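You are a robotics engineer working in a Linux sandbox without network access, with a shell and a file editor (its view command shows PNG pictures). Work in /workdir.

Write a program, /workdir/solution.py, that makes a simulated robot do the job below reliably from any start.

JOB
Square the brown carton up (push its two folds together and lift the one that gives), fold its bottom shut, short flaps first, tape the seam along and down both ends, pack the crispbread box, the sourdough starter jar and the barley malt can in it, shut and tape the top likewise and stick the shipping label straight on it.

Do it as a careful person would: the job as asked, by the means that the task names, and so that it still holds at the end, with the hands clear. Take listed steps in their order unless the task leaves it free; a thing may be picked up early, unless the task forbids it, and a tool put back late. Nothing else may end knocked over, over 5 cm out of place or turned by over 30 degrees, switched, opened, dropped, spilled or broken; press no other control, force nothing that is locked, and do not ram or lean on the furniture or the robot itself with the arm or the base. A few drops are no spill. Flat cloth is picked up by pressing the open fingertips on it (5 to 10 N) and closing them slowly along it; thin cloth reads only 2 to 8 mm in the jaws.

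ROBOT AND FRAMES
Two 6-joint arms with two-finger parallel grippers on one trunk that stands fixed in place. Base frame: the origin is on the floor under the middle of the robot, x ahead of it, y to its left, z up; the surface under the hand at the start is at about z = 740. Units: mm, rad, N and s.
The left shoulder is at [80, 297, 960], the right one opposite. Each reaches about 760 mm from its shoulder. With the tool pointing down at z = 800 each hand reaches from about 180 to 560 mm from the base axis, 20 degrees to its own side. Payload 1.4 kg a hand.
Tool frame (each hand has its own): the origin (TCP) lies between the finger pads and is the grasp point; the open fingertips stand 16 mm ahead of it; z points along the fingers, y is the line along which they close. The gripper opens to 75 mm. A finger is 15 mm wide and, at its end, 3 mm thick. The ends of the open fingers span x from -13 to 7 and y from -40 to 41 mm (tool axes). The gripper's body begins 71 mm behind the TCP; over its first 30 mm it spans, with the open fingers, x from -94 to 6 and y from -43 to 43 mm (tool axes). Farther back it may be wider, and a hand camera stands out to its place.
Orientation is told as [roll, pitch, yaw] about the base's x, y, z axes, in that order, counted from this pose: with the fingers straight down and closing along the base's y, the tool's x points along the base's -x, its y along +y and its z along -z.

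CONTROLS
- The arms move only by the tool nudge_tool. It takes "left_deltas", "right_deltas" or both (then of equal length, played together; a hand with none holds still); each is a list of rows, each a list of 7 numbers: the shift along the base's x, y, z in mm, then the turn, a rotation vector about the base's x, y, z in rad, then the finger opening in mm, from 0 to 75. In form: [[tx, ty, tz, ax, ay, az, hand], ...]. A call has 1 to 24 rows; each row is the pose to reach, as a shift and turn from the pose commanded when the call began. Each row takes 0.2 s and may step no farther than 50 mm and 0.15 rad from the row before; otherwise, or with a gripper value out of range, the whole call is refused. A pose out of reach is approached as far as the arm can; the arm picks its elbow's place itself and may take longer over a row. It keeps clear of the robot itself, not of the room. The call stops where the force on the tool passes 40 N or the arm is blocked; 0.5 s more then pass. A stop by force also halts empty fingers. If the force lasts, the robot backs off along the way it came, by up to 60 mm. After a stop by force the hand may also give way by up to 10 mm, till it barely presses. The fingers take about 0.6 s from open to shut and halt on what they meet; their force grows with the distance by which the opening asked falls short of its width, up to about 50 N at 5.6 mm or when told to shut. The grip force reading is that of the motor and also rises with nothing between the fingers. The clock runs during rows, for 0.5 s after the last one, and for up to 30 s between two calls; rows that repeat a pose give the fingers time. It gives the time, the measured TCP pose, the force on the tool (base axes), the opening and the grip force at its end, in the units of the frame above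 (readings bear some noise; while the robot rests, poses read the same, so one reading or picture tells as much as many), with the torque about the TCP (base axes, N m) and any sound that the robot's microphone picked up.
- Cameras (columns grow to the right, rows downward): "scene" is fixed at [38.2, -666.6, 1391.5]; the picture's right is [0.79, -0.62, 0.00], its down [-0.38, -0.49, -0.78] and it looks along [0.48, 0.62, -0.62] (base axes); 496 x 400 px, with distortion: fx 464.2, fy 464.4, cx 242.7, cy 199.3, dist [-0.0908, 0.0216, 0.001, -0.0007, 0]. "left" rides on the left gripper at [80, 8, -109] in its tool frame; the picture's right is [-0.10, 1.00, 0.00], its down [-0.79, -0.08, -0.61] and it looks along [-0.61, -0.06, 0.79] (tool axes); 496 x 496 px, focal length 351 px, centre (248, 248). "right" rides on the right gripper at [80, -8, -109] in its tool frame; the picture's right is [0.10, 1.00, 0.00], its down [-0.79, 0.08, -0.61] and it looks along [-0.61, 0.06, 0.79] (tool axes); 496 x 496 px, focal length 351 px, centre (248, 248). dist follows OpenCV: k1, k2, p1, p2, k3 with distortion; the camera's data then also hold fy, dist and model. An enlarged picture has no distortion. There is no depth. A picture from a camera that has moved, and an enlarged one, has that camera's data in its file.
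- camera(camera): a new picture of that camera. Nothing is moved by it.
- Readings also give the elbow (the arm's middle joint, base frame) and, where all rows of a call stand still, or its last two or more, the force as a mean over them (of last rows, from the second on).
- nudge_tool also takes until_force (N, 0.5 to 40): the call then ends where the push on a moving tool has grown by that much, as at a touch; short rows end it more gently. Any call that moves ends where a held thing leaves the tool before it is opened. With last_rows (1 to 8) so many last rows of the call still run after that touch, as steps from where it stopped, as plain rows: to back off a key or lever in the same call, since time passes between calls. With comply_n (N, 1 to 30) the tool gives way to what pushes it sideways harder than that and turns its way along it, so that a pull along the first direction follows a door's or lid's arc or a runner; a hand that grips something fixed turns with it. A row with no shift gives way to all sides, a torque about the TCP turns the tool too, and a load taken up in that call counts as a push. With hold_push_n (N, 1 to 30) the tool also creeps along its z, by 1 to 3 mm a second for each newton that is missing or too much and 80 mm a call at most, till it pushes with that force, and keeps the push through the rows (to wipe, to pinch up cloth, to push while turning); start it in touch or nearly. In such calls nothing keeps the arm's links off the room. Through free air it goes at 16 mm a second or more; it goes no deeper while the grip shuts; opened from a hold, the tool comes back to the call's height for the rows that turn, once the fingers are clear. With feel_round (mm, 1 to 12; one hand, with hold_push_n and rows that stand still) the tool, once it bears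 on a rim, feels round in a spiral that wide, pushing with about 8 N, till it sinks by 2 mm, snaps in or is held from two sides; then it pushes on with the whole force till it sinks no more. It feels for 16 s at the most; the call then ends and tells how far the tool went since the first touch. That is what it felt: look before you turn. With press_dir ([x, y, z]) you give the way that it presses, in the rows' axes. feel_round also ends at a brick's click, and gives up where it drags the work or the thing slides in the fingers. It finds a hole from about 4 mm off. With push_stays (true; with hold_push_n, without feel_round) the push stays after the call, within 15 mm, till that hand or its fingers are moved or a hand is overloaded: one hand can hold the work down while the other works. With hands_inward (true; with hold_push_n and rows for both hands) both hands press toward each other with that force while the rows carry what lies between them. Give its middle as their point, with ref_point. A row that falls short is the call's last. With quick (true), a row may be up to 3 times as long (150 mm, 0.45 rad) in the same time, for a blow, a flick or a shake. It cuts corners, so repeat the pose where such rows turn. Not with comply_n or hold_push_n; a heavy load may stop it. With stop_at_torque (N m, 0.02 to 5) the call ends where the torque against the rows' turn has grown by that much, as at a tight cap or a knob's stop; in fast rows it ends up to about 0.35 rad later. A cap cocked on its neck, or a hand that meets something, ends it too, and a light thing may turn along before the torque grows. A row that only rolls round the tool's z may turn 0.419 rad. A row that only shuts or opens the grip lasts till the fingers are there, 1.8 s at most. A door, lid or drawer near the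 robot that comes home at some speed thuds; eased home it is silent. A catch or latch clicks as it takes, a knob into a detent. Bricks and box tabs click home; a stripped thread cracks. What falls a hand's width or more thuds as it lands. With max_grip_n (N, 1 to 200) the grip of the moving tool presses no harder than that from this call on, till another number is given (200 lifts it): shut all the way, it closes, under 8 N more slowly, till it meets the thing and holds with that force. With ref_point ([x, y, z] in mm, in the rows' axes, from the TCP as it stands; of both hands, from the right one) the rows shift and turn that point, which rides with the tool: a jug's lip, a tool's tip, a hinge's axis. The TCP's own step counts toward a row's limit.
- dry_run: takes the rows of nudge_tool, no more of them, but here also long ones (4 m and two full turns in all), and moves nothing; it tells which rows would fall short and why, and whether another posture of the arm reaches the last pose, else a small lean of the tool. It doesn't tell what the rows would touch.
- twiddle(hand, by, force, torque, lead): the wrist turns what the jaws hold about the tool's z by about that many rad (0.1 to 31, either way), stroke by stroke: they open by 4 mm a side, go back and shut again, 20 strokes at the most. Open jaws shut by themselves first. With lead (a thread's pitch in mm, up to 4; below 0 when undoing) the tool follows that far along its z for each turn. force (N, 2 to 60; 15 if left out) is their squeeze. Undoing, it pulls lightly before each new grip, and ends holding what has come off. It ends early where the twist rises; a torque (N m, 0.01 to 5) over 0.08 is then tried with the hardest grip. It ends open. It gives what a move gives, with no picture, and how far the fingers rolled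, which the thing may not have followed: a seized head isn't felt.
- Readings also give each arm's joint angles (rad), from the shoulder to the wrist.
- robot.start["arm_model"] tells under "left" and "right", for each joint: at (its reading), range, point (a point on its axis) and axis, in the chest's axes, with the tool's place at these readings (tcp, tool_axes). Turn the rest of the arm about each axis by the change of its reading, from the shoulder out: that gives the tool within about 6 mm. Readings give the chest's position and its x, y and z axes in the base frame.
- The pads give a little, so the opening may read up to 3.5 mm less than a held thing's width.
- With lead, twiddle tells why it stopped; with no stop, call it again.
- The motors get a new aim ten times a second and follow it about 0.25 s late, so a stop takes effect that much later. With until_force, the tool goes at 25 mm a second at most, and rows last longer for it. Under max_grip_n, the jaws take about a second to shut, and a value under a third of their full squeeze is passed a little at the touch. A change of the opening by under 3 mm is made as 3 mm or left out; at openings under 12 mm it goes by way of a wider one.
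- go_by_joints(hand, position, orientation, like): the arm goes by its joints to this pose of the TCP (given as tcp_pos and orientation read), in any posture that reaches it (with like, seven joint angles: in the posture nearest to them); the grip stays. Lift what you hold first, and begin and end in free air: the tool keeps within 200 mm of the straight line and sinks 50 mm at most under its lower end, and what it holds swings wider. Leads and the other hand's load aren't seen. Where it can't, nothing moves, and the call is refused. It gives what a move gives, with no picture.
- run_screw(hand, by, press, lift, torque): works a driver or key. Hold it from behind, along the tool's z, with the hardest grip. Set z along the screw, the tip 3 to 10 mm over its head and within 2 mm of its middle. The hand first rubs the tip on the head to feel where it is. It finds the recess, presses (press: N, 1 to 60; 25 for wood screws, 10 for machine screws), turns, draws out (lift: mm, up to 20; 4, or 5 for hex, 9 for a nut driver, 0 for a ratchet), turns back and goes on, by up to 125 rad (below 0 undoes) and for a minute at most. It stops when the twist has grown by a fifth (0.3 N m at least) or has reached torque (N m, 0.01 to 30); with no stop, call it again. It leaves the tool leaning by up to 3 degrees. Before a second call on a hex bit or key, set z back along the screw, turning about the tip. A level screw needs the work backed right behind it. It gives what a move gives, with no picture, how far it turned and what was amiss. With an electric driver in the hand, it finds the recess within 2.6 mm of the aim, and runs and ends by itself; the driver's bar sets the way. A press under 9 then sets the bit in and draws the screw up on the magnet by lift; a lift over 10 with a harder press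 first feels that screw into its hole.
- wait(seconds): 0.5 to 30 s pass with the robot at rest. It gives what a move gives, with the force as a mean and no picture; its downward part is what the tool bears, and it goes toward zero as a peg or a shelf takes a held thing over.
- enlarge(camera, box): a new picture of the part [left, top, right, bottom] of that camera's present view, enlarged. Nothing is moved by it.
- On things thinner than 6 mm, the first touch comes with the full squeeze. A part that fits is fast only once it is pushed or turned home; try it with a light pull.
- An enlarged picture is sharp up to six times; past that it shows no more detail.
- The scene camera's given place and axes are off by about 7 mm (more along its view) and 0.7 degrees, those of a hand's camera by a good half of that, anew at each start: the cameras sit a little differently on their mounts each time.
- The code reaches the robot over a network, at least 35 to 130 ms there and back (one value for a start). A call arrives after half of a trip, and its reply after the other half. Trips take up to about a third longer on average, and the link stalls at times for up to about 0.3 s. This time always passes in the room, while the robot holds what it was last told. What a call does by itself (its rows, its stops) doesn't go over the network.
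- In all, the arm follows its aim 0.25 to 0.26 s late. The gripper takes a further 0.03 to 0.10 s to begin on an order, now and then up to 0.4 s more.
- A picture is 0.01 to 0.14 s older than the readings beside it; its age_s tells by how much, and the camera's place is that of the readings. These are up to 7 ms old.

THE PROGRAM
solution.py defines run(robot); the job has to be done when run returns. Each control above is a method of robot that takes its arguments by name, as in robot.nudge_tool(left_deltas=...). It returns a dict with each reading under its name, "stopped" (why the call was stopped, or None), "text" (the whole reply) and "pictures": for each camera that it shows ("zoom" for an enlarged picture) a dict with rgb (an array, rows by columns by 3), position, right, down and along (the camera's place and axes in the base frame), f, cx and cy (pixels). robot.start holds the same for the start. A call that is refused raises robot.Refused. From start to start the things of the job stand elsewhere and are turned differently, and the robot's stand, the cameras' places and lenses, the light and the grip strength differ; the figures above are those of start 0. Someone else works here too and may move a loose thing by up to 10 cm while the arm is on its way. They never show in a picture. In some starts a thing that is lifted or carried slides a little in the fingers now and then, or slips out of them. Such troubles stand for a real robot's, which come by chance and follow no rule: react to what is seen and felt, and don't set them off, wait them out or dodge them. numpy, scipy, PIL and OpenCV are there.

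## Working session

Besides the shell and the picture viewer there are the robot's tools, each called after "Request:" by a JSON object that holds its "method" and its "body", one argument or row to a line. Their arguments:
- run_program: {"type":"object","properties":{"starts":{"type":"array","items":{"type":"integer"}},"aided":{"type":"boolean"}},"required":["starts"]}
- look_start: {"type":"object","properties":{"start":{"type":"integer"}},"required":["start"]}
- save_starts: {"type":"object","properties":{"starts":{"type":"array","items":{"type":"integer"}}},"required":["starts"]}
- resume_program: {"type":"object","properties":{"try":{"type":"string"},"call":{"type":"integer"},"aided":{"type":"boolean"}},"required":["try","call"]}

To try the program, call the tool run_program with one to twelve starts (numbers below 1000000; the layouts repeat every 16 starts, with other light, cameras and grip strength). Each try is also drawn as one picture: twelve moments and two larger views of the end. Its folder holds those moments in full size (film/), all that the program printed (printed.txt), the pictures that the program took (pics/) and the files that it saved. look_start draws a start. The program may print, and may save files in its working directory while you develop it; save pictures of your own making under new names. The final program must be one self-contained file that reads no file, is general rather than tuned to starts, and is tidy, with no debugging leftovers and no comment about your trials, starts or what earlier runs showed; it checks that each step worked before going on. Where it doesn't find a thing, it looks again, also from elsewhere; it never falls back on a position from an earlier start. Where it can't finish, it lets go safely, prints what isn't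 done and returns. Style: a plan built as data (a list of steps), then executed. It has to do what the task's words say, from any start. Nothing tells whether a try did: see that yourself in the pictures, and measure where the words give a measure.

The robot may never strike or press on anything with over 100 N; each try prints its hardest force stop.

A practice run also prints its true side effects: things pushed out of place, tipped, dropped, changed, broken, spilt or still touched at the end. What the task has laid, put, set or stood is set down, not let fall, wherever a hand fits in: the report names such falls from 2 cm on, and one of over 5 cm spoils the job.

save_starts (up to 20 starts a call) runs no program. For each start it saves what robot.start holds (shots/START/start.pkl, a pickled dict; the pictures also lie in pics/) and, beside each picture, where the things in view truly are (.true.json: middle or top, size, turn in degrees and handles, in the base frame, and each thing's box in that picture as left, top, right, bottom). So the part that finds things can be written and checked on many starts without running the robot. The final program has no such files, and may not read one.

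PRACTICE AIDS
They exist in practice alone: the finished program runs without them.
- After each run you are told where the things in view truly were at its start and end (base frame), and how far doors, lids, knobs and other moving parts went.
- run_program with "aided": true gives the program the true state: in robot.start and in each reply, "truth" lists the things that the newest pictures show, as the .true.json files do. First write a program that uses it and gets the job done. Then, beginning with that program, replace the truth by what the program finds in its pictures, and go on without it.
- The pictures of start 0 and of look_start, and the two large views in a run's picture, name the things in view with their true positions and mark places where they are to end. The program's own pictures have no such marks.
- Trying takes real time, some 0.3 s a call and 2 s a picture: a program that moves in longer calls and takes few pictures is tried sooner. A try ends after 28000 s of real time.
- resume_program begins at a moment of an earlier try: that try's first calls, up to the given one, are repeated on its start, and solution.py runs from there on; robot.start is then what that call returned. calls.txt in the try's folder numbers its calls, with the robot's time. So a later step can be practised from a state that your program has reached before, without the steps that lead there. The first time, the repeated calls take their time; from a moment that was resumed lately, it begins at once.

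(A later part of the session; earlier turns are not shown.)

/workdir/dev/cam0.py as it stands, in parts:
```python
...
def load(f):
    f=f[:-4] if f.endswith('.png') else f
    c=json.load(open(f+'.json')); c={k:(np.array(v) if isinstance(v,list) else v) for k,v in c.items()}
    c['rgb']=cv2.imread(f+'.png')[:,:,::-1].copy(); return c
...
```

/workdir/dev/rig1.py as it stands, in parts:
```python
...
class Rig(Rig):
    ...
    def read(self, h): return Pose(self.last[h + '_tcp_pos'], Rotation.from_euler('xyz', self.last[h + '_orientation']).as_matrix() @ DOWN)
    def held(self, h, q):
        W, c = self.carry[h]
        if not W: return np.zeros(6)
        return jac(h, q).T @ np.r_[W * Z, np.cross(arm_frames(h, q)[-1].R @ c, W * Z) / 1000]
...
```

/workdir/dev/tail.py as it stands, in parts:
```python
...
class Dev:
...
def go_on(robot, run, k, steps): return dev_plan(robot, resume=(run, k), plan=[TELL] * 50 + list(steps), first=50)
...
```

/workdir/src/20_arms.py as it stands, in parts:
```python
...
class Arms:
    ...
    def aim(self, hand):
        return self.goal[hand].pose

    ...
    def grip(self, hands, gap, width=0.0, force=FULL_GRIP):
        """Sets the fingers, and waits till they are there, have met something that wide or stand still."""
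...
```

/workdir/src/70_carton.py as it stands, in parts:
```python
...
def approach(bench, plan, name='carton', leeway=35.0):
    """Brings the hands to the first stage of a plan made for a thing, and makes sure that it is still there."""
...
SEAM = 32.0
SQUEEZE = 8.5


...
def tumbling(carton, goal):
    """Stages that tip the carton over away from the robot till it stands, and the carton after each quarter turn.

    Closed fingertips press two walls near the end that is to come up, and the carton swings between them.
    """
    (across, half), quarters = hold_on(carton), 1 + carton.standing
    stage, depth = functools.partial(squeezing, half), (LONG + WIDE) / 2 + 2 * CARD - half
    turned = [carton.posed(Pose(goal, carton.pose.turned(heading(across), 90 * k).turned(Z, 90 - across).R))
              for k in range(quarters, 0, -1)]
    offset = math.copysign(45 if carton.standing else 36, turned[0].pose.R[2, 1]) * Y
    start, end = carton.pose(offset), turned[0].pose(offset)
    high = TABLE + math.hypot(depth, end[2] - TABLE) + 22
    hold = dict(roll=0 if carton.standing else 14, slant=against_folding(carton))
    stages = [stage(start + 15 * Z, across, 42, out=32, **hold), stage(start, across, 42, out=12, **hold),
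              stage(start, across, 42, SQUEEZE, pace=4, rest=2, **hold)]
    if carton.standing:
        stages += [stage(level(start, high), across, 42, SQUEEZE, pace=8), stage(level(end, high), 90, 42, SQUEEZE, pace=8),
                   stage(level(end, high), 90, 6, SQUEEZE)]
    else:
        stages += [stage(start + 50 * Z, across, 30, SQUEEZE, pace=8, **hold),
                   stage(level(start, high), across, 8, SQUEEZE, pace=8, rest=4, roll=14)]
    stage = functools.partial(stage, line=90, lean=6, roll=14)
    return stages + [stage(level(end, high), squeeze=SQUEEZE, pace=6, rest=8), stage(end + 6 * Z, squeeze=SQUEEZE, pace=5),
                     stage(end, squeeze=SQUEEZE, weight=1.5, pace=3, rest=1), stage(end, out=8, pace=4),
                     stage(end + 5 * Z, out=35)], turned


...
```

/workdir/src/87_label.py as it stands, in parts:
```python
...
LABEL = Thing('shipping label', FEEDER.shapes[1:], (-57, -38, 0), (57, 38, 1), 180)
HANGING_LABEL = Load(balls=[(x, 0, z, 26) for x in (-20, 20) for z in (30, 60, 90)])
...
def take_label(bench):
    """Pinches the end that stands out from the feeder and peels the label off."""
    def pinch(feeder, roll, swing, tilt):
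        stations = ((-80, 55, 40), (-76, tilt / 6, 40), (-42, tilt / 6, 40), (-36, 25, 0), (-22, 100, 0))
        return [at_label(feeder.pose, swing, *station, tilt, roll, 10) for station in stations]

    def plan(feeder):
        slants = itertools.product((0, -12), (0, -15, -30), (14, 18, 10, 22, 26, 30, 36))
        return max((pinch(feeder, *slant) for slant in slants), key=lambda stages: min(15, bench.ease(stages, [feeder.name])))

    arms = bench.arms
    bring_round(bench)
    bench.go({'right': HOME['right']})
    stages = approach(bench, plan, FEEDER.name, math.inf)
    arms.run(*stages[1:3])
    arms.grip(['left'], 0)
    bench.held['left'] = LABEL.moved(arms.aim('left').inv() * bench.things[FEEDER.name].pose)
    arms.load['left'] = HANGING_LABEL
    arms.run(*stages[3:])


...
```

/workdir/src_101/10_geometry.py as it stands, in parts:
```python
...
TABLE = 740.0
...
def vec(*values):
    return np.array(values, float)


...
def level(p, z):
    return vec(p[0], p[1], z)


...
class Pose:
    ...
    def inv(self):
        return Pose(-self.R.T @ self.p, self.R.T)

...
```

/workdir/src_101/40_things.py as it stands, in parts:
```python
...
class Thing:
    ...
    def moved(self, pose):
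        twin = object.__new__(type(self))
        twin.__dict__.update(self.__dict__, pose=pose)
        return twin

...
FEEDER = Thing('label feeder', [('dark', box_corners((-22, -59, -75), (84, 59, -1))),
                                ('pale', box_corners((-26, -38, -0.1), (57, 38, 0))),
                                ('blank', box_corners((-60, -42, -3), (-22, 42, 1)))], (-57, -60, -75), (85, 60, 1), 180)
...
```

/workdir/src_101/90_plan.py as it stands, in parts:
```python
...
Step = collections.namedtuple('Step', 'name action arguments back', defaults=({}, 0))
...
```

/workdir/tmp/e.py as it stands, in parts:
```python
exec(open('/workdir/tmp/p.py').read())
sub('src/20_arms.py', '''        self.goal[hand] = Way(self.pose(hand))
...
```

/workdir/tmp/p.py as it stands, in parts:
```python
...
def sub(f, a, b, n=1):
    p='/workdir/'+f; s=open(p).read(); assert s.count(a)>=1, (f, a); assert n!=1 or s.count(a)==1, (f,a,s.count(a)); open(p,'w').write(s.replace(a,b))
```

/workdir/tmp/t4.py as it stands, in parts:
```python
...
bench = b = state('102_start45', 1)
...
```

```bash
cd /workdir; cat > tmp/e1.py <<'E'
exec(open('/workdir/tmp/p.py').read())
sub('src/70_carton.py', "SQUEEZE = 8.5\n", "")
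sub('src/70_carton.py', '''    Closed fingertips press two walls near the end that is to come up, and the carton swings between them.
    """
''', '''    Closed fingertips press two walls near the end that is to come up, and the carton swings between them.
    Lying, it has no folded flaps to brace it, and a hard squeeze would shear it.
    """
    squeeze = 8.5 if carton.standing else LIGHT
''')
s = open('/workdir/src/70_carton.py').read().replace('SQUEEZE', 'squeeze'); open('/workdir/src/70_carton.py', 'w').write(s)
sub('src/87_label.py', "(-76, tilt / 6, 40), (-42, tilt / 6, 40)", "(-76, 4 + tilt / 6, 40), (-42, 4 + tilt / 6, 40)")
sub('src/87_label.py', '''    arms.grip(['left'], 0)
    bench.held['left'] = LABEL.moved(arms.aim('left').inv() * bench.things[FEEDER.name].pose)
    arms.load['left'] = HANGING_LABEL
''', '''    bench.held['left'] = LABEL.moved(arms.aim('left').inv() * bench.things[FEEDER.name].pose)
    arms.load['left'] = HANGING_LABEL
    arms.grip(['left'], 0)
''')
E
python3 tmp/e1.py; cat > dev/exp.py <<'E'
TRIES = 1
LIGHT = 5.0
def against_folding(carton): return -4.0
def traced(bench, **kw):
    Dev.trace = True
    carton = bench.carton; goal = level(vec(455, 0), TABLE)
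    stages = approach(bench, lambda carton: tumbling(carton, goal)[0])
    bench.arms.run(*stages[1:]); 
def run(robot):
    go_on(robot, '102_start23', 4, [Step('t', traced)])
E
dev/build; cat dev/dry.py
```

```text
2713 lines
"""dry.py LAYOUT [-v]: the whole plan against an ideal robot, without vision"""
import sys, json, glob, os
exec(open('/workdir/dev/dev.py').read())
S = int(sys.argv[1]); start = pickle.load(open(f'/workdir/shots/{S}/start.pkl', 'rb'))
class Robot:
    class Refused(Exception): pass
    def __init__(s):
        s.start = start; s.r = dict(start); s.t = 0; s.pics = 0
        s.c = {h: Pose(start[h + '_tcp_pos'], Rotation.from_euler('xyz', start[h + '_orientation']).as_matrix() @ DOWN) for h in SIDE}
    def out(s, text=''):
        for h in SIDE:
            P = s.c[h]; s.r[h + '_tcp_pos'] = list(P.p); s.r[h + '_orientation'] = list(Rotation.from_matrix(P.R @ DOWN).as_euler('xyz'))
        s.r['clock'] = round(s.t, 1)
        return {**s.r, 'stopped': None, 'text': text, 'pictures': {**start['pictures'], 'zoom': start['pictures']['scene']}}
    def nudge_tool(s, **k):
        for h in SIDE:
            rows = k.get(h + '_deltas')
            if rows:
                assert len(rows) <= 24; c = s.c[h]; prev = c
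                for r in rows:
                    P = Pose(c.p + r[:3], from_rotvec(r[3:6]) @ c.R); d = prev.gap_to(P); assert d[0] <= 50 and d[1] <= 0.15 and 0 <= r[6] <= 75, (d, r); prev = P
                s.c[h] = P; s.r[h + '_finger_gap'] = r[6]; n = len(rows)
        s.t += 0.2 * n + 0.6; Dev.arms.heard += 'rip '; return s.out()
    def enlarge(s, **k): s.pics += 1; return s.out()
    camera = enlarge
Dev.mock = True; Dev.sheets = False
Arms.pose = lambda self, hand: self.goal[hand].pose
def _m(self, thing, views, rivals=None):
    t = thing.moved(thing.pose); t.match = 0.9
    if rivals: rivals(t)
    return t
Bench.measure = _m; Bench.grips = lambda *a: True; Bench.look_in_hand = lambda self, hand, cameras: (self.views(self.held[hand], cameras), self.held[hand])[1]
PINCHED = 1.0; Arms.opening = lambda self, hand: max(0.3, self.gap[hand])
truth = {}
for f in glob.glob(f'/workdir/shots/{S}/pics/*.true.json'):
    d = json.load(open(f)); d = d['things'] if isinstance(d, dict) else d
    for t in d:
        if 'centre' in t: truth[t['name']] = t
def fake_survey(b):
    for poses in (LOOKOUT, HOME, *[mirrored(*p) for p in POSTURES], HOME): b.go({h: Way(p, 75) for h, p in poses.items()})
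    if len(sys.argv) > 2: b.arms.errors[[6, 24]] = float(sys.argv[2])
    src = sorted(glob.glob(f'/workdir/runs/*_start{S}/step1.pkl') + glob.glob(f'/workdir/runs/*_start{S + 16}/step1.pkl'))
    if src:
        keep = Dev.n; o = undump(src[-1])[0]; refresh(o); b.things, b.edge, b.ends, b.site, b.homes = o.things, o.edge, o.ends, o.site, o.homes
        c = b.things['carton']; b.things['carton'] = Carton().posed(c.pose, c.fold)
    else:
        for g in GOODS: b.put(g.moved(lying(*truth[g.name]['centre'], truth[g.name]['yaw'])))
        l = truth['shipping label']; b.put(FEEDER.moved(lying(*l['centre'], l['yaw'] + 90)))
        g = truth.get('red tape gun') or print('Error: no gun') or dict(centre=(640, -380, 769), yaw=0); b.put(GUN.moved(lying(*g['centre'][:2], 769, g['yaw'])))
        x, y, yaw = FLATS[S]; b.put(Carton().posed(lying(x, y, 746, yaw)))
        feet = np.vstack([t.footprint() for t in b.things.values()]); b.ends = feet[:, 1].min(), feet[:, 1].max(); b.edge = float(np.clip(feet[:, 0].min() - 25, 210, 355))
        b.site = vec(450, 0, TABLE); b.homes[GUN.name] = b.things[GUN.name].pose
FLATS = {0:(515,76,-87), 1:(429,75,-115), 2:(470,-18,-100), 3:(464,-20,-77), 4:(445,0,-90), 5:(419,16,-85), 6:(488,-128,-72), 7:(469,-65,-75), 8:(457,34,-50), 9:(495,0,-90), 10:(571,171,6), 11:(536,94,-26), 12:(451,-31,-157), 13:(407,51,-76), 14:(528,-110,-20), 15:(489,104,-83)}
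os.makedirs(f'/workdir/tmp/mock{S}', exist_ok=True); os.chdir(f'/workdir/tmp/mock{S}'); so = sys.stdout; r = Robot(); t0 = time.process_time()
try: dev_plan(r, plan=[Step('survey', fake_survey)] + PLAN[1:])
finally:
    sys.stdout = so; print('dry', S, 'calls', Dev.n, 'pictures', r.pics, 'sim s', round(r.t), 'cpu', round(time.process_time() - t0))
    print(''.join(l[:200].rstrip() + '\n' for l in open('log.txt') if re.search('least|TROUBLE [0-9]|Error|FAILED|File|line', l) or '-v' in sys.argv and l.startswith('==')), end='')
```

Request:
{"method": "resume_program", "body": {
  "try": "102_start23",
  "call": 98,
  "aided": true
}}

```text
start 23: the program ran to its end; ended at 189 s after 8 calls; force stops 0; side effects: none; picture: runs/103_start23/film.png
truly, at the start (base frame, mm): brown carton middle [449.0, 7.0, 742.0], turned -75.0 degrees; crispbread box middle [383.0, 222.0, 773.0], turned -56.0 degrees; brown carton inside top [406.0, -4.0, 818.0], turned -75.0 degrees; sourdough starter jar middle [379.0, -444.0, 776.0], turned -20.0 degrees; barley malt can middle [421.0, -314.0, 775.0], turned 77.0 degrees; shipping label middle [620.0, 209.0, 815.0], turned -93.0 degrees; brown carton back bottom flap middle [402.0, -160.0, 751.0], turned to 0.0 degrees (shut 90.0, open 0.0); brown carton left bottom flap middle [358.0, 20.0, 748.0], turned to 0.0 degrees (shut 90.0, open 0.0); brown carton front bottom flap middle [364.0, -15.0, 742.0], turned to 0.0 degrees (shut 90.0, open 0.0); brown carton back wall middle [488.0, -137.0, 751.0], turned to 178.0 degrees (shut 90.0, open 0.0); brown carton right wall middle [497.0, -172.0, 744.0], turned to 2.0 degrees (shut 90.0, open 0.0); brown carton left wall middle [440.0, 41.0, 748.0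], turned to 2.0 degrees (shut 90.0, open 0.0); brown carton back top flap middle [574.0, -115.0, 751.0], turned to 0.0 degrees (shut 90.0, open 0.0); brown carton right top flap middle [579.0, -150.0, 744.0], turned to -0.0 degrees (shut 90.0, open 0.0); brown carton left top flap middle [523.0, 63.0, 748.0], turned to 0.0 degrees (shut 90.0, open 0.0); brown carton front top flap middle [535.0, 30.0, 742.0], turned to 0.0 degrees (shut 90.0, open 0.0)
truly, at the end (base frame, mm): brown carton middle [374.0, 5.0, 866.0], turned -93.0 degrees; crispbread box middle [380.0, 254.0, 773.0], turned -8.0 degrees; brown carton inside top [451.0, 1.0, 911.0], turned -93.0 degrees; sourdough starter jar middle [379.0, -444.0, 776.0], turned -20.0 degrees; barley malt can middle [354.0, -348.0, 775.0], turned 77.0 degrees; shipping label middle [620.0, 209.0, 815.0], turned -93.0 degrees; brown carton left bottom flap middle [456.0, 115.0, 951.0], turned to 0.0 degrees (shut 90.0, open 0.0); brown carton right bottom flap middle [446.0, -109.0, 951.0], turned to -0.0 degrees (shut 90.0, open 0.0); brown carton left wall middle [456.0, 115.0, 866.0], turned to 91.0 degrees (shut 90.0, open 0.0); brown carton right wall middle [446.0, -109.0, 866.0], turned to 91.0 degrees (shut 90.0, open 0.0); brown carton left top flap middle [456.0, 114.0, 782.0], turned to 1.3 degrees (shut 90.0, open 0.0); brown carton right top flap middle [446.0, -109.0, 782.0], turned to -0.0 degrees (shut 90.0, open 0.0); brown carton back bottom flap middle [528.0, 1.0, 955.0], turned to 0.0 degrees (shut 90.0, open 0.0); brown carton front bottom flap middle [374.0, 5.0, 955.0], turned to 0.1 degrees (shut 90.0, open 0.0); brown carton back wall middle [528.0, 1.0, 866.0], turned to 89.0 degrees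 (shut 90.0, open 0.0); brown carton back top flap middle [528.0, 1.0, 778.0], turned to -0.6 degrees (shut 90.0, open 0.0)
truly, parts that move: brown carton back bottom flap turns from 90 (shut) to 0 (open) degrees: 0 at the start, 0 to 0 on the way, 0 at the end; brown carton left bottom flap turns from 90 (shut) to 0 (open) degrees: 0 at the start, 0 to 0 on the way, 0 at the end; brown carton front bottom flap turns from 90 (shut) to 0 (open) degrees: 0 at the start, 0 to 0.1 on the way, 0.1 at the end; brown carton back wall turns from 90 (shut) to 0 (open) degrees: 178 at the start, 45 to 178 on the way, 89 at the end; brown carton right wall turns from 90 (shut) to 0 (open) degrees: 2 at the start, 2 to 135 on the way, 91 at the end; brown carton left wall turns from 90 (shut) to 0 (open) degrees: 2 at the start, 2 to 135 on the way, 91 at the end; brown carton back top flap turns from 90 (shut) to 0 (open) degrees: 0 at the start, -1.5 to 0 on the way, -0.6 at the end; brown carton right top flap turns from 90 (shut) to 0 (open) degrees: -0 at the start, -0 to -0 on the way, -0 at the end
```

```bash
cd /workdir; cat > dev/last <<'E'
#!/bin/bash
cat $(ls -d /workdir/runs/* | tail -1)/log.txt
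E
chmod +x dev/last; dev/last | grep -E "\| on|see|TROU|Err" | cut -c1-170
```

```text
[99] l [400.3 76.2 986.8] Fy -1.0 r [387.5 -100.2 966.3] Fy 0.4 | on [-89.5 -50.4 168.5] [87.2 -58.0 148.0] fold 88 ex[  -3 -100    0] ey[100  -3   0]
[100] l [420.6 129.6 831.0] Fy 0.2 r [414.0 -164.0 839.3] Fy 0.9 | on [-143.5 -31.8 12.7] [150.2 -29.6 21.1] fold 88 ex[  -3 -100    0] ey[100  -3   0]
[103] see carton [450.3 -16.5 818.5] yaw -91.8 fold 89 flaps [[0, 0, 0, 0], [0, 0, 0, 0]] | err [2.3 -1.7 0.2] 0.1deg fold 88  m=0.95 moved 1
[104] l [427.5 99.6 936.8] Fy 4.8 r [416.2 -128.6 932.9] Fy -4.1 | on [-113.4 -45.4 4.0] [114.8 -44.5 13.9] fold 90 ex[  -9 -100    0] ey[-37   3 -93]
[105] l [462.4 114.7 926.3] Fy 3.8 r [460.7 -112.8 922.8] Fy -4.0 | on [-112.4 -40.1 5.2] [115.0 -38.9 15.0] fold 90 ex[  -5 -100   -1] ey[  -3    1 -100]
[106] l [461.6 150.3 907.2] Fy -0.8 r [460.3 -152.1 905.3] Fy 1.1 | on [-147.8 -41.2 4.4] [154.4 -39.3 15.2] fold 91 ex[  -4 -100    0] ey[   0    0 -100]
```

```bash
cd /workdir; cat src/70_carton.py
```

```text
# ---------------------------------------------------------------- squaring the carton up

HALF_OPEN = 15.0


def leaning(arms, hand, point, yaw, side, lean=8):
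    """Tool axes that lean forward as far as it takes to reach a point with the fingertips."""
    while lean < 45 and arms.room(hand, placed(point, down(yaw, lean, side))) < 0.25:
        lean += 2
    return down(yaw, lean, side)


def lies_ready(carton, site):
    return abs(wrap(carton.pose.yaw + 90)) < 7 and norm((carton.pose.p - site)[:2]) < 18


def flat_shift(arms, carton, site):
    """Stages in which two fingertips take the flat carton by opposite edges toward the site, and its track."""
    askew = wrap(carton.pose.yaw + 90)
    if abs(askew) <= 45:
        across, angle = -185 * X, -askew
    else:
        across = max((125.6 * Y, -125.6 * Y, 185 * X, -185 * X), key=lambda v: (carton.pose.R @ unit(v))[1])
        slant = wrap(bearing(carton.pose.R @ across) - 90)
        angle = float(np.clip(math.copysign(36, askew) - askew, -54 - slant, 54 - slant))
    toward_robot = np.cross(Z, unit(across)) * np.clip(carton.pose.p[0] - 440, 0, 38)
    there = Pose(level(site, carton.pose.p[2]), carton.pose.R)
    poses = [carton.pose, carton.pose.toward(there, 0.5), there] + [there.turned(Z, angle * k / 4) for k in range(1, 5)]

    def stage(pose, out, height, force, pace):
        ways = {}
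        for hand, s in SIDE.items():
            inward = -s * pose.R @ unit(across)
            point = level(pose(s * across + toward_robot) - (2.5 + out) * inward, TABLE + 2 + height)
            R = leaning(arms, hand, point, 0.6 * wrap(bearing(pose.R @ across) - 90), -12 * s)
            at_low_fold = s * across[0] < 0 and not height
            ways[hand] = Way(placed(point, R), 0, force * inward - 1.3 * at_low_fold * Z, pace=pace)
        return ways

    return [stage(poses[0], 14, 50, 0, 30), stage(poses[0], 14, 12, 0, 15), stage(poses[0], 12, 0, 0, 5),
            *[stage(pose, 0, 0, 5, 5 if pose is poses[0] else 9) for pose in poses],
            stage(poses[-1], 10, 2, 0, 5), stage(poses[-1], 16, 60, 0, 15)], [carton.moved(pose) for pose in poses]


def approach(bench, plan, name='carton', leeway=35.0):
    """Brings the hands to the first stage of a plan made for a thing, and makes sure that it is still there."""
    for _ in range(4):
        thing = bench.things[name]
        stages = plan(thing)
        if any(Router(bench.arms, []).clearance(hand, joints_for(hand, way.pose)[0], gap=way.gap) < -8
               for stage in stages for hand, way in stage.items()):
            raise Trouble(f'the {name} is too near the robot')
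        bench.go(stages[0])
        cameras = [hand for hand in stages[0] if not bench.arms.load[hand].weight]
        shift, angle = bench.look(thing, cameras).pose.gap_to(thing.pose)
        if shift + 100 * angle > leeway:
            break
        if shift + 100 * angle < 12:
            return plan(bench.things[name])
    raise Trouble(f'the {name} does not stay put')


def lay_ready(bench):
    """Slides the flat carton to the site, with a fold toward each hand."""
    for _ in range(6):
        if bench.inspect().fold > HALF_OPEN or lies_ready(bench.carton, bench.flat_site):
            return
        stages = approach(bench, lambda carton: flat_shift(bench.arms, carton, bench.flat_site)[0])
        bench.arms.run(*stages[:2])
        bench.arms.settle(*HANDS)
        bench.arms.run(*stages[2:])
        bench.put(flat_shift(bench.arms, bench.carton, bench.flat_site)[1][-1])
    raise Trouble('the flat carton does not come round')


HOOK_GAP = 40.0
LOWER_TIP, UPPER_TIP = TIP - HOOK_GAP / 2 * Y, TIP + HOOK_GAP / 2 * Y


def squaring(carton, height=9.5):
    """Stages: the left fingertips stop one fold, the right ones push the other at that height, lift it and bend it over."""
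    along, middle = heading(carton.pose.yaw), level(carton.sheared(0).pose.p, TABLE)
    axes = {'left': down(carton.pose.yaw + 90, 8, -30), 'right': down(carton.pose.yaw + 90, 8, 30)}

    def stop(out, above, force=0.0, pace=5):
        push = force * along - (1.5 * Z if force else 0)
        return Way(placed(middle - (186 + out) * along + above * Z, axes['left']), 0, push, pace=pace)

    def prise(out, above, force=0.0, pace=4, rest=0):
        point = middle + (185 + out) * along + (height + above) * Z
        return Way(placed(point, axes['right'], LOWER_TIP), HOOK_GAP, -force * along, LOWER_TIP, pace, rest)

    def bend(fold, push=0.0, seat=0.0, above=0.0, pace=6, rest=0):
        wall = cos(fold) * along + sin(fold) * Z
        point = middle + 38 * along + WIDE * wall + (CARD + 2 + above) * Z
        return Way(placed(point, axes['right'], LOWER_TIP), HOOK_GAP, -push * along - seat * wall, LOWER_TIP, pace, rest)

    stages = [{'left': stop(10, 50), 'right': prise(16, 40)}, {'left': stop(8, 14, pace=15), 'right': prise(14, 10, pace=15)},
              {'left': stop(7, 7), 'right': prise(10, 0, rest=1)}, {'left': stop(2, 2), 'right': prise(3, 0)},
              {'left': stop(0, 2, 6), 'right': prise(0, 0, 6, rest=2)},
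              {'left': stop(0, 2, 22), 'right': prise(0, 0, 22, rest=1)},
              {'left': stop(0, 2, 22), 'right': prise(-4, 25, 22, 3)},
              {'left': stop(0, 2, 18), 'right': prise(-11, 48, 18, 4, rest=1)}]
    if carton.fold > HALF_OPEN:
        stages = [{'left': stop(10, 50), 'right': bend(carton.fold, above=45)},
                  {'left': stop(7, 7), 'right': bend(carton.fold, above=10)}, {'left': stop(2, 2), 'right': bend(carton.fold)}]
    stages += [{'left': stop(0, 2, push + seat * cos(fold)), 'right': bend(fold, push, seat)} for fold, push, seat in
               ((35, 6, 7), (48, 5, 6), (60, 4.5, 6), (75, 4, 6), (90, 4, 6), (102, 4, 7)) if fold > carton.fold]
    stages += [{'left': stop(25, 20, pace=10)}, {'left': stop(70, 90, pace=30)}, {'left': stop(90, 170, pace=30)}]
    stages += [{'right': bend(fold, 5.5, 7, rest=3 * (fold > 145))} for fold in (114, 126, 137, 147)]
    stages += [{'right': bend(fold, 0.5, 3, pace=5)} for fold in (136, 125, 113, 102, 92)]
    stages += [{'right': bend(91, above=above, pace=pace)} for above, pace in ((10, 4), (50, 20))]
    return stages


def prise_open(bench):
    """Pushes the folds together till the right one comes up, and gives the stages that follow."""
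    arms, height = bench.arms, 9.5

    def span():
        return norm(arms.tip('left') - arms.pose('right')(LOWER_TIP))

    for _ in range(5):
        stages = approach(bench, lambda carton: squaring(carton, height))
        arms.run(*stages[1:3])
        arms.settle('right')
        arms.run(*stages[3:5])
        if span() < 362:
            height -= 2
        else:
            arms.run(stages[5])
            pushed = span()
            arms.run(*stages[6:8])
            if span() < pushed - 2:
                return stages[8:]
            height += 1.5
        arms.run(*stages[4:2:-1], stages[1])
    raise Trouble('the carton does not open')


def is_square(carton):
    return abs(carton.fold - 90) < 15


def square_up(bench):
    if bench.carton.standing:
        return
    if not is_square(bench.carton):
        bench.arms.run(*(approach(bench, squaring)[1:] if bench.carton.fold > HALF_OPEN else prise_open(bench)))
        bench.inspect(bench.carton.sheared(88).doubting(fold=15))
    if not is_square(bench.carton):
        raise Trouble('the carton is not square')


# ---------------------------------------------------------------- turning it over and round

SEAM = 32.0


def squeezing(half, point, line, lean, squeeze=0.0, weight=0.0, out=0.0, pace=12, rest=0, roll=0, slant=0.0):
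    """The stage that has closed fingertips on two walls, `half` to either side of a point on the bearing `line`.

    Rolled fingertips touch with one corner each, so that the carton swings freely between them.
    """
    local, reach = TIP + roll / 2 * X, (half + out) * heading(line) + slant * Z
    return {hand: Way(placed(point + s * reach, down(line - 90, lean, -35 * s) @ turn(Z, -roll * s), local),
                      0, -s * squeeze * heading(line) - weight * Z, local, pace, rest) for hand, s in SIDE.items()}


def against_folding(carton):
    """How much higher the left fingertip takes a lying carton, so that the squeeze works against its folding flat."""
    return 0.0 if carton.standing else math.copysign(4, carton.pose.R[1, 0] * carton.pose.R[2, 2])


def leftward(direction):
    """The bearing of a line, taken toward the robot's left."""
    return 90 + wrap(bearing(direction) - 90, 180)


def hold_on(carton):
    """The bearing of the line on which two fingertips take the carton, and half its width there."""
    axis, width = (X, LONG) if abs(carton.pose.R[2, 2]) > 0.7 else (Z, WIDE)
    return leftward(carton.pose.R @ axis), width / 2 + CARD


def tumbling(carton, goal):
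    """Stages that tip the carton over away from the robot till it stands, and the carton after each quarter turn.

    Closed fingertips press two walls near the end that is to come up, and the carton swings between them.
    Lying, it has no folded flaps to brace it, and a hard squeeze would shear it.
    """
    squeeze = 8.5 if carton.standing else LIGHT
    (across, half), quarters = hold_on(carton), 1 + carton.standing
    stage, depth = functools.partial(squeezing, half), (LONG + WIDE) / 2 + 2 * CARD - half
    turned = [carton.posed(Pose(goal, carton.pose.turned(heading(across), 90 * k).turned(Z, 90 - across).R))
              for k in range(quarters, 0, -1)]
    offset = math.copysign(45 if carton.standing else 36, turned[0].pose.R[2, 1]) * Y
    start, end = carton.pose(offset), turned[0].pose(offset)
    high = TABLE + math.hypot(depth, end[2] - TABLE) + 22
    hold = dict(roll=0 if carton.standing else 14, slant=against_folding(carton))
    stages = [stage(start + 15 * Z, across, 42, out=32, **hold), stage(start, across, 42, out=12, **hold),
              stage(start, across, 42, squeeze, pace=4, rest=2, **hold)]
    if carton.standing:
        stages += [stage(level(start, high), across, 42, squeeze, pace=8), stage(level(end, high), 90, 42, squeeze, pace=8),
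                   stage(level(end, high), 90, 6, squeeze)]
    else:
        stages += [stage(start + 50 * Z, across, 30, squeeze, pace=8, **hold),
                   stage(level(start, high), across, 8, squeeze, pace=8, rest=4, roll=14)]
    stage = functools.partial(stage, line=90, lean=6, roll=14)
    return stages + [stage(level(end, high), squeeze=squeeze, pace=6, rest=8), stage(end + 6 * Z, squeeze=squeeze, pace=5),
                     stage(end, squeeze=squeeze, weight=1.5, pace=3, rest=1), stage(end, out=8, pace=4),
                     stage(end + 5 * Z, out=35)], turned


def tumble(bench, end_up):
    """Tips the carton over in the air and sets it down with that end up."""
    def is_over():
        return bench.carton.standing and bench.carton.upper_end == end_up

    if not is_over():
        bring_round(bench)
        goal = level(vec(max(455.0, bench.edge + (110 if hold_on(bench.carton)[1] > 100 else 135)), 0), TABLE)
        stages = approach(bench, lambda carton: tumbling(carton, goal)[0])
        landed, *bench.landings = *tumbling(bench.carton, goal)[1], bench.carton
        bench.arms.run(*stages[1:])
        bench.inspect(landed.doubting(fold=5))
    if not is_over():
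        raise Trouble('the carton has not gone over')
    bench.landings = []


def sliding(carton, goal, lean):
    """Stages in which closed fingertips take the carton by two walls and slide it to the goal pose."""
    def stage(pose, squeeze=0.0, out=0.0, above=0.0, pace=9):
        line, half = hold_on(carton.moved(pose))
        return squeezing(half, pose.p + (15 * carton.standing + above) * Z, line, lean, squeeze, 0, out, pace, slant=against_folding(carton))

    return [stage(carton.pose, out=32, above=15), stage(carton.pose, out=12), stage(carton.pose, 6, pace=4),
            *[stage(carton.pose.toward(goal, share), 6) for share in (0.25, 0.5, 0.75, 1)],
            stage(goal, out=8, pace=4), stage(goal, out=35, above=5)]


def swivelling(carton, goal, hand, wall, shift, yaw, lean):
    """Stages in which a hand takes a standing long flap by its edge and slides the carton to the goal pose."""
    hinge = carton.hinge(carton.upper_end, wall)
    grip = Pose(hinge((0, shift, FLAP - 12)), down(bearing(hinge.R[:, 1]) + yaw, lean))
    poses = [carton.pose.toward(goal, share) * carton.pose.inv() * grip for share in (0.25, 0.5, 0.75, 1)]
    ways = [Way(backed_off(grip), 50), Way(grip, 50, pace=12, rest=1), Way(grip, 0, rest=5)]
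    ways += [Way(pose.shifted(2 * Z), 0, pace=12) for pose in poses]
    return [{hand: way} for way in ways + [Way(poses[-1], 0, rest=1), Way(poses[-1], 50, rest=4), Way(backed_off(poses[-1]), 50)]]


def site_for(bench, seam):
    """The carton's pose at the site; lying, it has an end toward the robot."""
    carton, seam = bench.carton, seam * bench.carton.standing
    R = turn(Z, wrap(seam + 90 - hold_on(carton)[0], 180)) @ carton.pose.R
    return Pose(level(bench.site + 40 * cos(seam) * Y, carton.pose.p[2]), R)


def at_site(bench, seam=SEAM):
    goal, exact = site_for(bench, seam), bench.carton.standing and seam == SEAM
    shift = (bench.carton.pose.p - goal.p) * (1, 1 if bench.carton.standing else 0.25, 0)
    return norm(shift) < (25 if exact else 35) and bench.carton.pose.gap_to(goal)[1] < (0.11 if exact else 0.22)


def bring_round(bench, seam=SEAM):
    """Brings the carton to the site, with its long walls on the bearing `seam`, unless it is there."""
    for _ in range(4):
        if at_site(bench, seam):
            return
        carton, goal = bench.carton, site_for(bench, seam)
        can_pinch = carton.standing and carton.upper_flaps[LONG_WALLS].max() < 20
        if can_pinch and max(abs(hold_on(carton)[0] - 90), seam) > 50:
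            hand, *hold = max(itertools.product(HANDS, LONG_WALLS, (-70, -35, 0, 35, 70), (0, 180), (15, 28, 42)), key=lambda choice: min(
                40.0, bench.ease(swivelling(carton, goal, *choice), ['carton'])) - 0.03 * abs(choice[2]))
            bench.go({OTHER[hand]: HOME[OTHER[hand]]})
            stages = approach(bench, lambda seen: swivelling(seen, goal, hand, *hold))
        else:
            lean = max((30, 20, 42, 10), key=lambda slant: min(25.0, bench.ease(sliding(carton, goal, slant), ['carton'])))
            stages = approach(bench, lambda seen: sliding(seen, goal, lean))
        bench.arms.run(*stages[1:])
        bench.inspect(bench.carton.moved(goal).doubting(fold=5))
    raise Trouble('the carton does not come round')
```

```bash
cd /workdir; cat src/60_goods.py; cat dev/exp.py; cat tmp/t4.py
```

```text
# ---------------------------------------------------------------- taking and setting down

HOVER = 45.0


def backed_off(pose, distance=HOVER):
    return pose.shifted(-distance * pose.R[:, 2])


def hand_for(thing):
    return 'left' if thing.pose.p[1] > 0 else 'right'


def grips_on(thing, leans):
    """Tool poses, in the thing's axes, that take it by its top."""
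    yaws, shifts = (range(0, 360, 20), (0,)) if thing.round_one else ((0, 180), (0, -22))
    return [Pose(shift * heading(yaw) + (thing.high[2] - 20) * Z, down(yaw, lean))
            for lean in leans for yaw in yaws for shift in shifts]


def grip_ease(bench, hand, thing, grip):
    pose = thing.pose * grip
    return bench.ease([{hand: Way(pose, 75)}, {hand: Way(backed_off(pose), 75)}], without=[thing.name])


def take(bench, hand, thing, grip, gap=75.0):
    """Closes the hand on a thing, after a last look from just above it. Where someone has moved it, it has a new home."""
    arms, expected = bench.arms, thing.pose
    for _ in range(4):
        bench.go({hand: Way(backed_off(thing.pose * grip), gap)})
        seen = bench.look(thing, [hand])
        moved, thing = (seen.pose * grip).gap_to(backed_off(arms.aim(hand), -HOVER)), seen
        if moved[0] < 12 and moved[1] < 0.15:
            break
    else:
        raise Trouble(f'the {thing.name} does not stay put')
    if grip_ease(bench, hand, thing, grip) < -8 and thing.name != GUN.name:
        raise Trouble(f'there is no room for the fingers at the {thing.name}')
    pose = thing.pose * grip
    arms.run({hand: Way(backed_off(pose, HOVER - 12), pace=12)}, {hand: Way(pose, pace=10, rest=1)})
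    arms.settle(hand)
    arms.grip([hand], 0, thing.width, thing.squeeze)
    if not bench.grips(hand, thing):
        raise Trouble(f'the fingers have missed the {thing.name}')
    if thing.name != GUN.name or thing.pose.gap_to(expected)[0] > 20:
        bench.homes[thing.name] = thing.pose
    bench.hold(hand, thing, arms.pose(hand).inv() * thing.pose)


def set_down(bench, hand, pose, gap=75.0, away=None):
    """Lowers what the hand holds from just above that pose, opens the fingers and draws them away."""
    arms, thing = bench.arms, bench.held[hand]
    tool = pose * thing.pose.inv()
    arms.run({hand: Way(tool.shifted(9 * Z), pace=8)},
             {hand: Way(tool, force=-(1.5 + thing.weight) * Z, at=thing.pose.p, pace=4, rest=2)})
    if arms.tip(hand)[2] > arms.aim(hand)(TIP)[2] + 25:
        raise Trouble(f'the {thing.name} does not go down')
    bench.check_grip(hand)
    bench.release(hand, pose)
    arms.run({hand: Way(tool, gap)})
    arms.grip([hand], gap)
    arms.run({hand: Way(backed_off(tool, HOVER + 10) if away is None else tool.shifted(away), pace=12)})


def carry_to(bench, hand, pose):
    """Sets what the hand holds down at that pose on the table."""
    thing = bench.held[hand]
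    bench.go({hand: pose.shifted(22 * Z) * thing.pose.inv()}, pace=25)
    set_down(bench, hand, pose)
    bench.look((thing.kind.moved(pose) if pose.R[2, 2] > 0.9 else thing.moved(pose)), [hand])


def move_aside(bench, thing, spot):
    """Stands a good upright on that spot."""
    hand = hand_for(thing)
    yaws = range(0, 360, 40) if thing.round_one or not thing.upright else bearing(spot - FOOT[hand]) + vec(0, 180)
    goals = [lying(*level(spot, TABLE - thing.low[2]), yaw) for yaw in yaws]
    grips = grips_on(thing, (5, 20) if thing.upright else (42, 52, 62))
    grips = sorted(grips, key=lambda grip: -min(25.0, grip_ease(bench, hand, thing, grip)))[:8]
    grip, goal = max(itertools.product(grips, goals), key=lambda pair: min(
        grip_ease(bench, hand, thing, pair[0]), grip_ease(bench, hand, thing.moved(pair[1]), pair[0]), 25.0)
        - 3 * pair[1].gap_to(thing.pose)[1])
    take(bench, hand, thing, grip)
    bench.lift(hand, 22)
    carry_to(bench, hand, goal)


def clear_place(bench):
    """Chooses where to square the carton up, and moves the goods out of the way of that work."""
    def rehearsal(site):
        stages, carton, track = [], bench.carton, [bench.carton]
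        while not lies_ready(carton, site):
            moves, cartons = flat_shift(bench.arms, carton, site)
            stages, carton, track = stages + moves, cartons[-1], track + cartons
        return stages + squaring(carton), track

    def merit(site):
        stages, track = rehearsal(site)
        rim = np.vstack([carton.footprint() for carton in track[3:]] + [level(site, TABLE + 5)])
        free = [off_block(rim, 0, *bench.things[name].block()) for name in (GUN.name, FEEDER.name)]
        free.append(bench.ease(stages, without=['carton'] + [good.name for good in GOODS]) + 10)
        return min(*free, 20.0) - 0.02 * abs(site[1] + 30)

    bench.flat_site = max((bench.site + y * Y for y in range(-110, 51, 20)), key=merit)
    stages, track = rehearsal(bench.flat_site)
    stages.append({'right': Way(bench.homes[GUN.name] * GUN_GRIP['right'], 50)})
    balls = np.vstack([np.column_stack([way.pose(on_tool[:, :3]), on_tool[:, 3]]) for stage in stages
                       for hand, way in stage.items() for on_tool in [hand_balls(hand, 40)]])
    swept = [carton.block() for carton in track] + [block(Pose(bench.site), (-200, -220, 0), (200, 260, 200))]

    def freedom(thing, spots):
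        others = [other.block() for name, other in bench.things.items() if name not in (thing.name, 'carton')]
        middles, radii = spots[:, None] + thing.balls[:, :3] @ thing.pose.R.T, thing.balls[:, 3]
        return np.min([off_balls(middles, radii, balls[:, :3], balls[:, 3])]
                      + [off_block(middles, radii, *part) for part in swept], 0), \
            np.min([off_block(middles, radii, *part) for part in others], 0)

    for good in sorted(GOODS, key=lambda good: -abs(bench.things[good.name].pose.p[1])):
        thing = bench.things[good.name]
        hand, now = hand_for(thing), freedom(thing, thing.pose.p[None])[0][0]
        if now > 15:
            continue
        spots = np.array([(x, y, thing.pose.p[2]) for x in np.arange(bench.edge + thing.high[0] + 15, 540, 10)
                          for y in np.arange(bench.ends[0] + 25, bench.ends[1] - 20, 10) if y * SIDE[hand] > 0])
        work, neighbours = freedom(thing.moved(Pose(thing.pose.p)), spots)
        merits = np.minimum(np.minimum(work, 45), neighbours - 5) - 0.03 * np.linalg.norm(spots - thing.pose.p, axis=1)
        if work[np.argmax(merits)] > now + 10:
            move_aside(bench, thing, spots[np.argmax(merits)])
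TRIES = 1
LIGHT = 5.0
def against_folding(carton): return -4.0
def traced(bench, **kw):
    Dev.trace = True
    carton = bench.carton; goal = level(vec(455, 0), TABLE)
    stages = approach(bench, lambda carton: tumbling(carton, goal)[0])
    bench.arms.run(*stages[1:]); 
def run(robot):
    go_on(robot, '102_start23', 4, [Step('t', traced)])
exec(open('/workdir/dev/chk.py').read())
bench = b = state('102_start45', 1)
def rehearsal(site):
    stages, carton, track = [], bench.carton, [bench.carton]
    while not lies_ready(carton, site):
        moves, cartons = flat_shift(bench.arms, carton, site)
        stages, carton, track = stages + moves, cartons[-1], track + cartons
    return stages, squaring(carton), track
W = ['carton'] + [good.name for good in GOODS]
for y in range(-110, 51, 20):
    site = bench.site + y * Y; s1, s2, track = rehearsal(site)
    rim = np.vstack([carton.footprint() for carton in track[3:]] + [level(site, TABLE + 5)])
    free = [off_block(rim, 0, *bench.things[name].block()) for name in (GUN.name, FEEDER.name)]
    print(y, np.round(free), 'shift %.0f' % bench.ease(s1, W), *['%s %.0f' % (h, bench.ease([{h: s[h]} for s in s2 if h in s], W)) for h in HANDS])
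```

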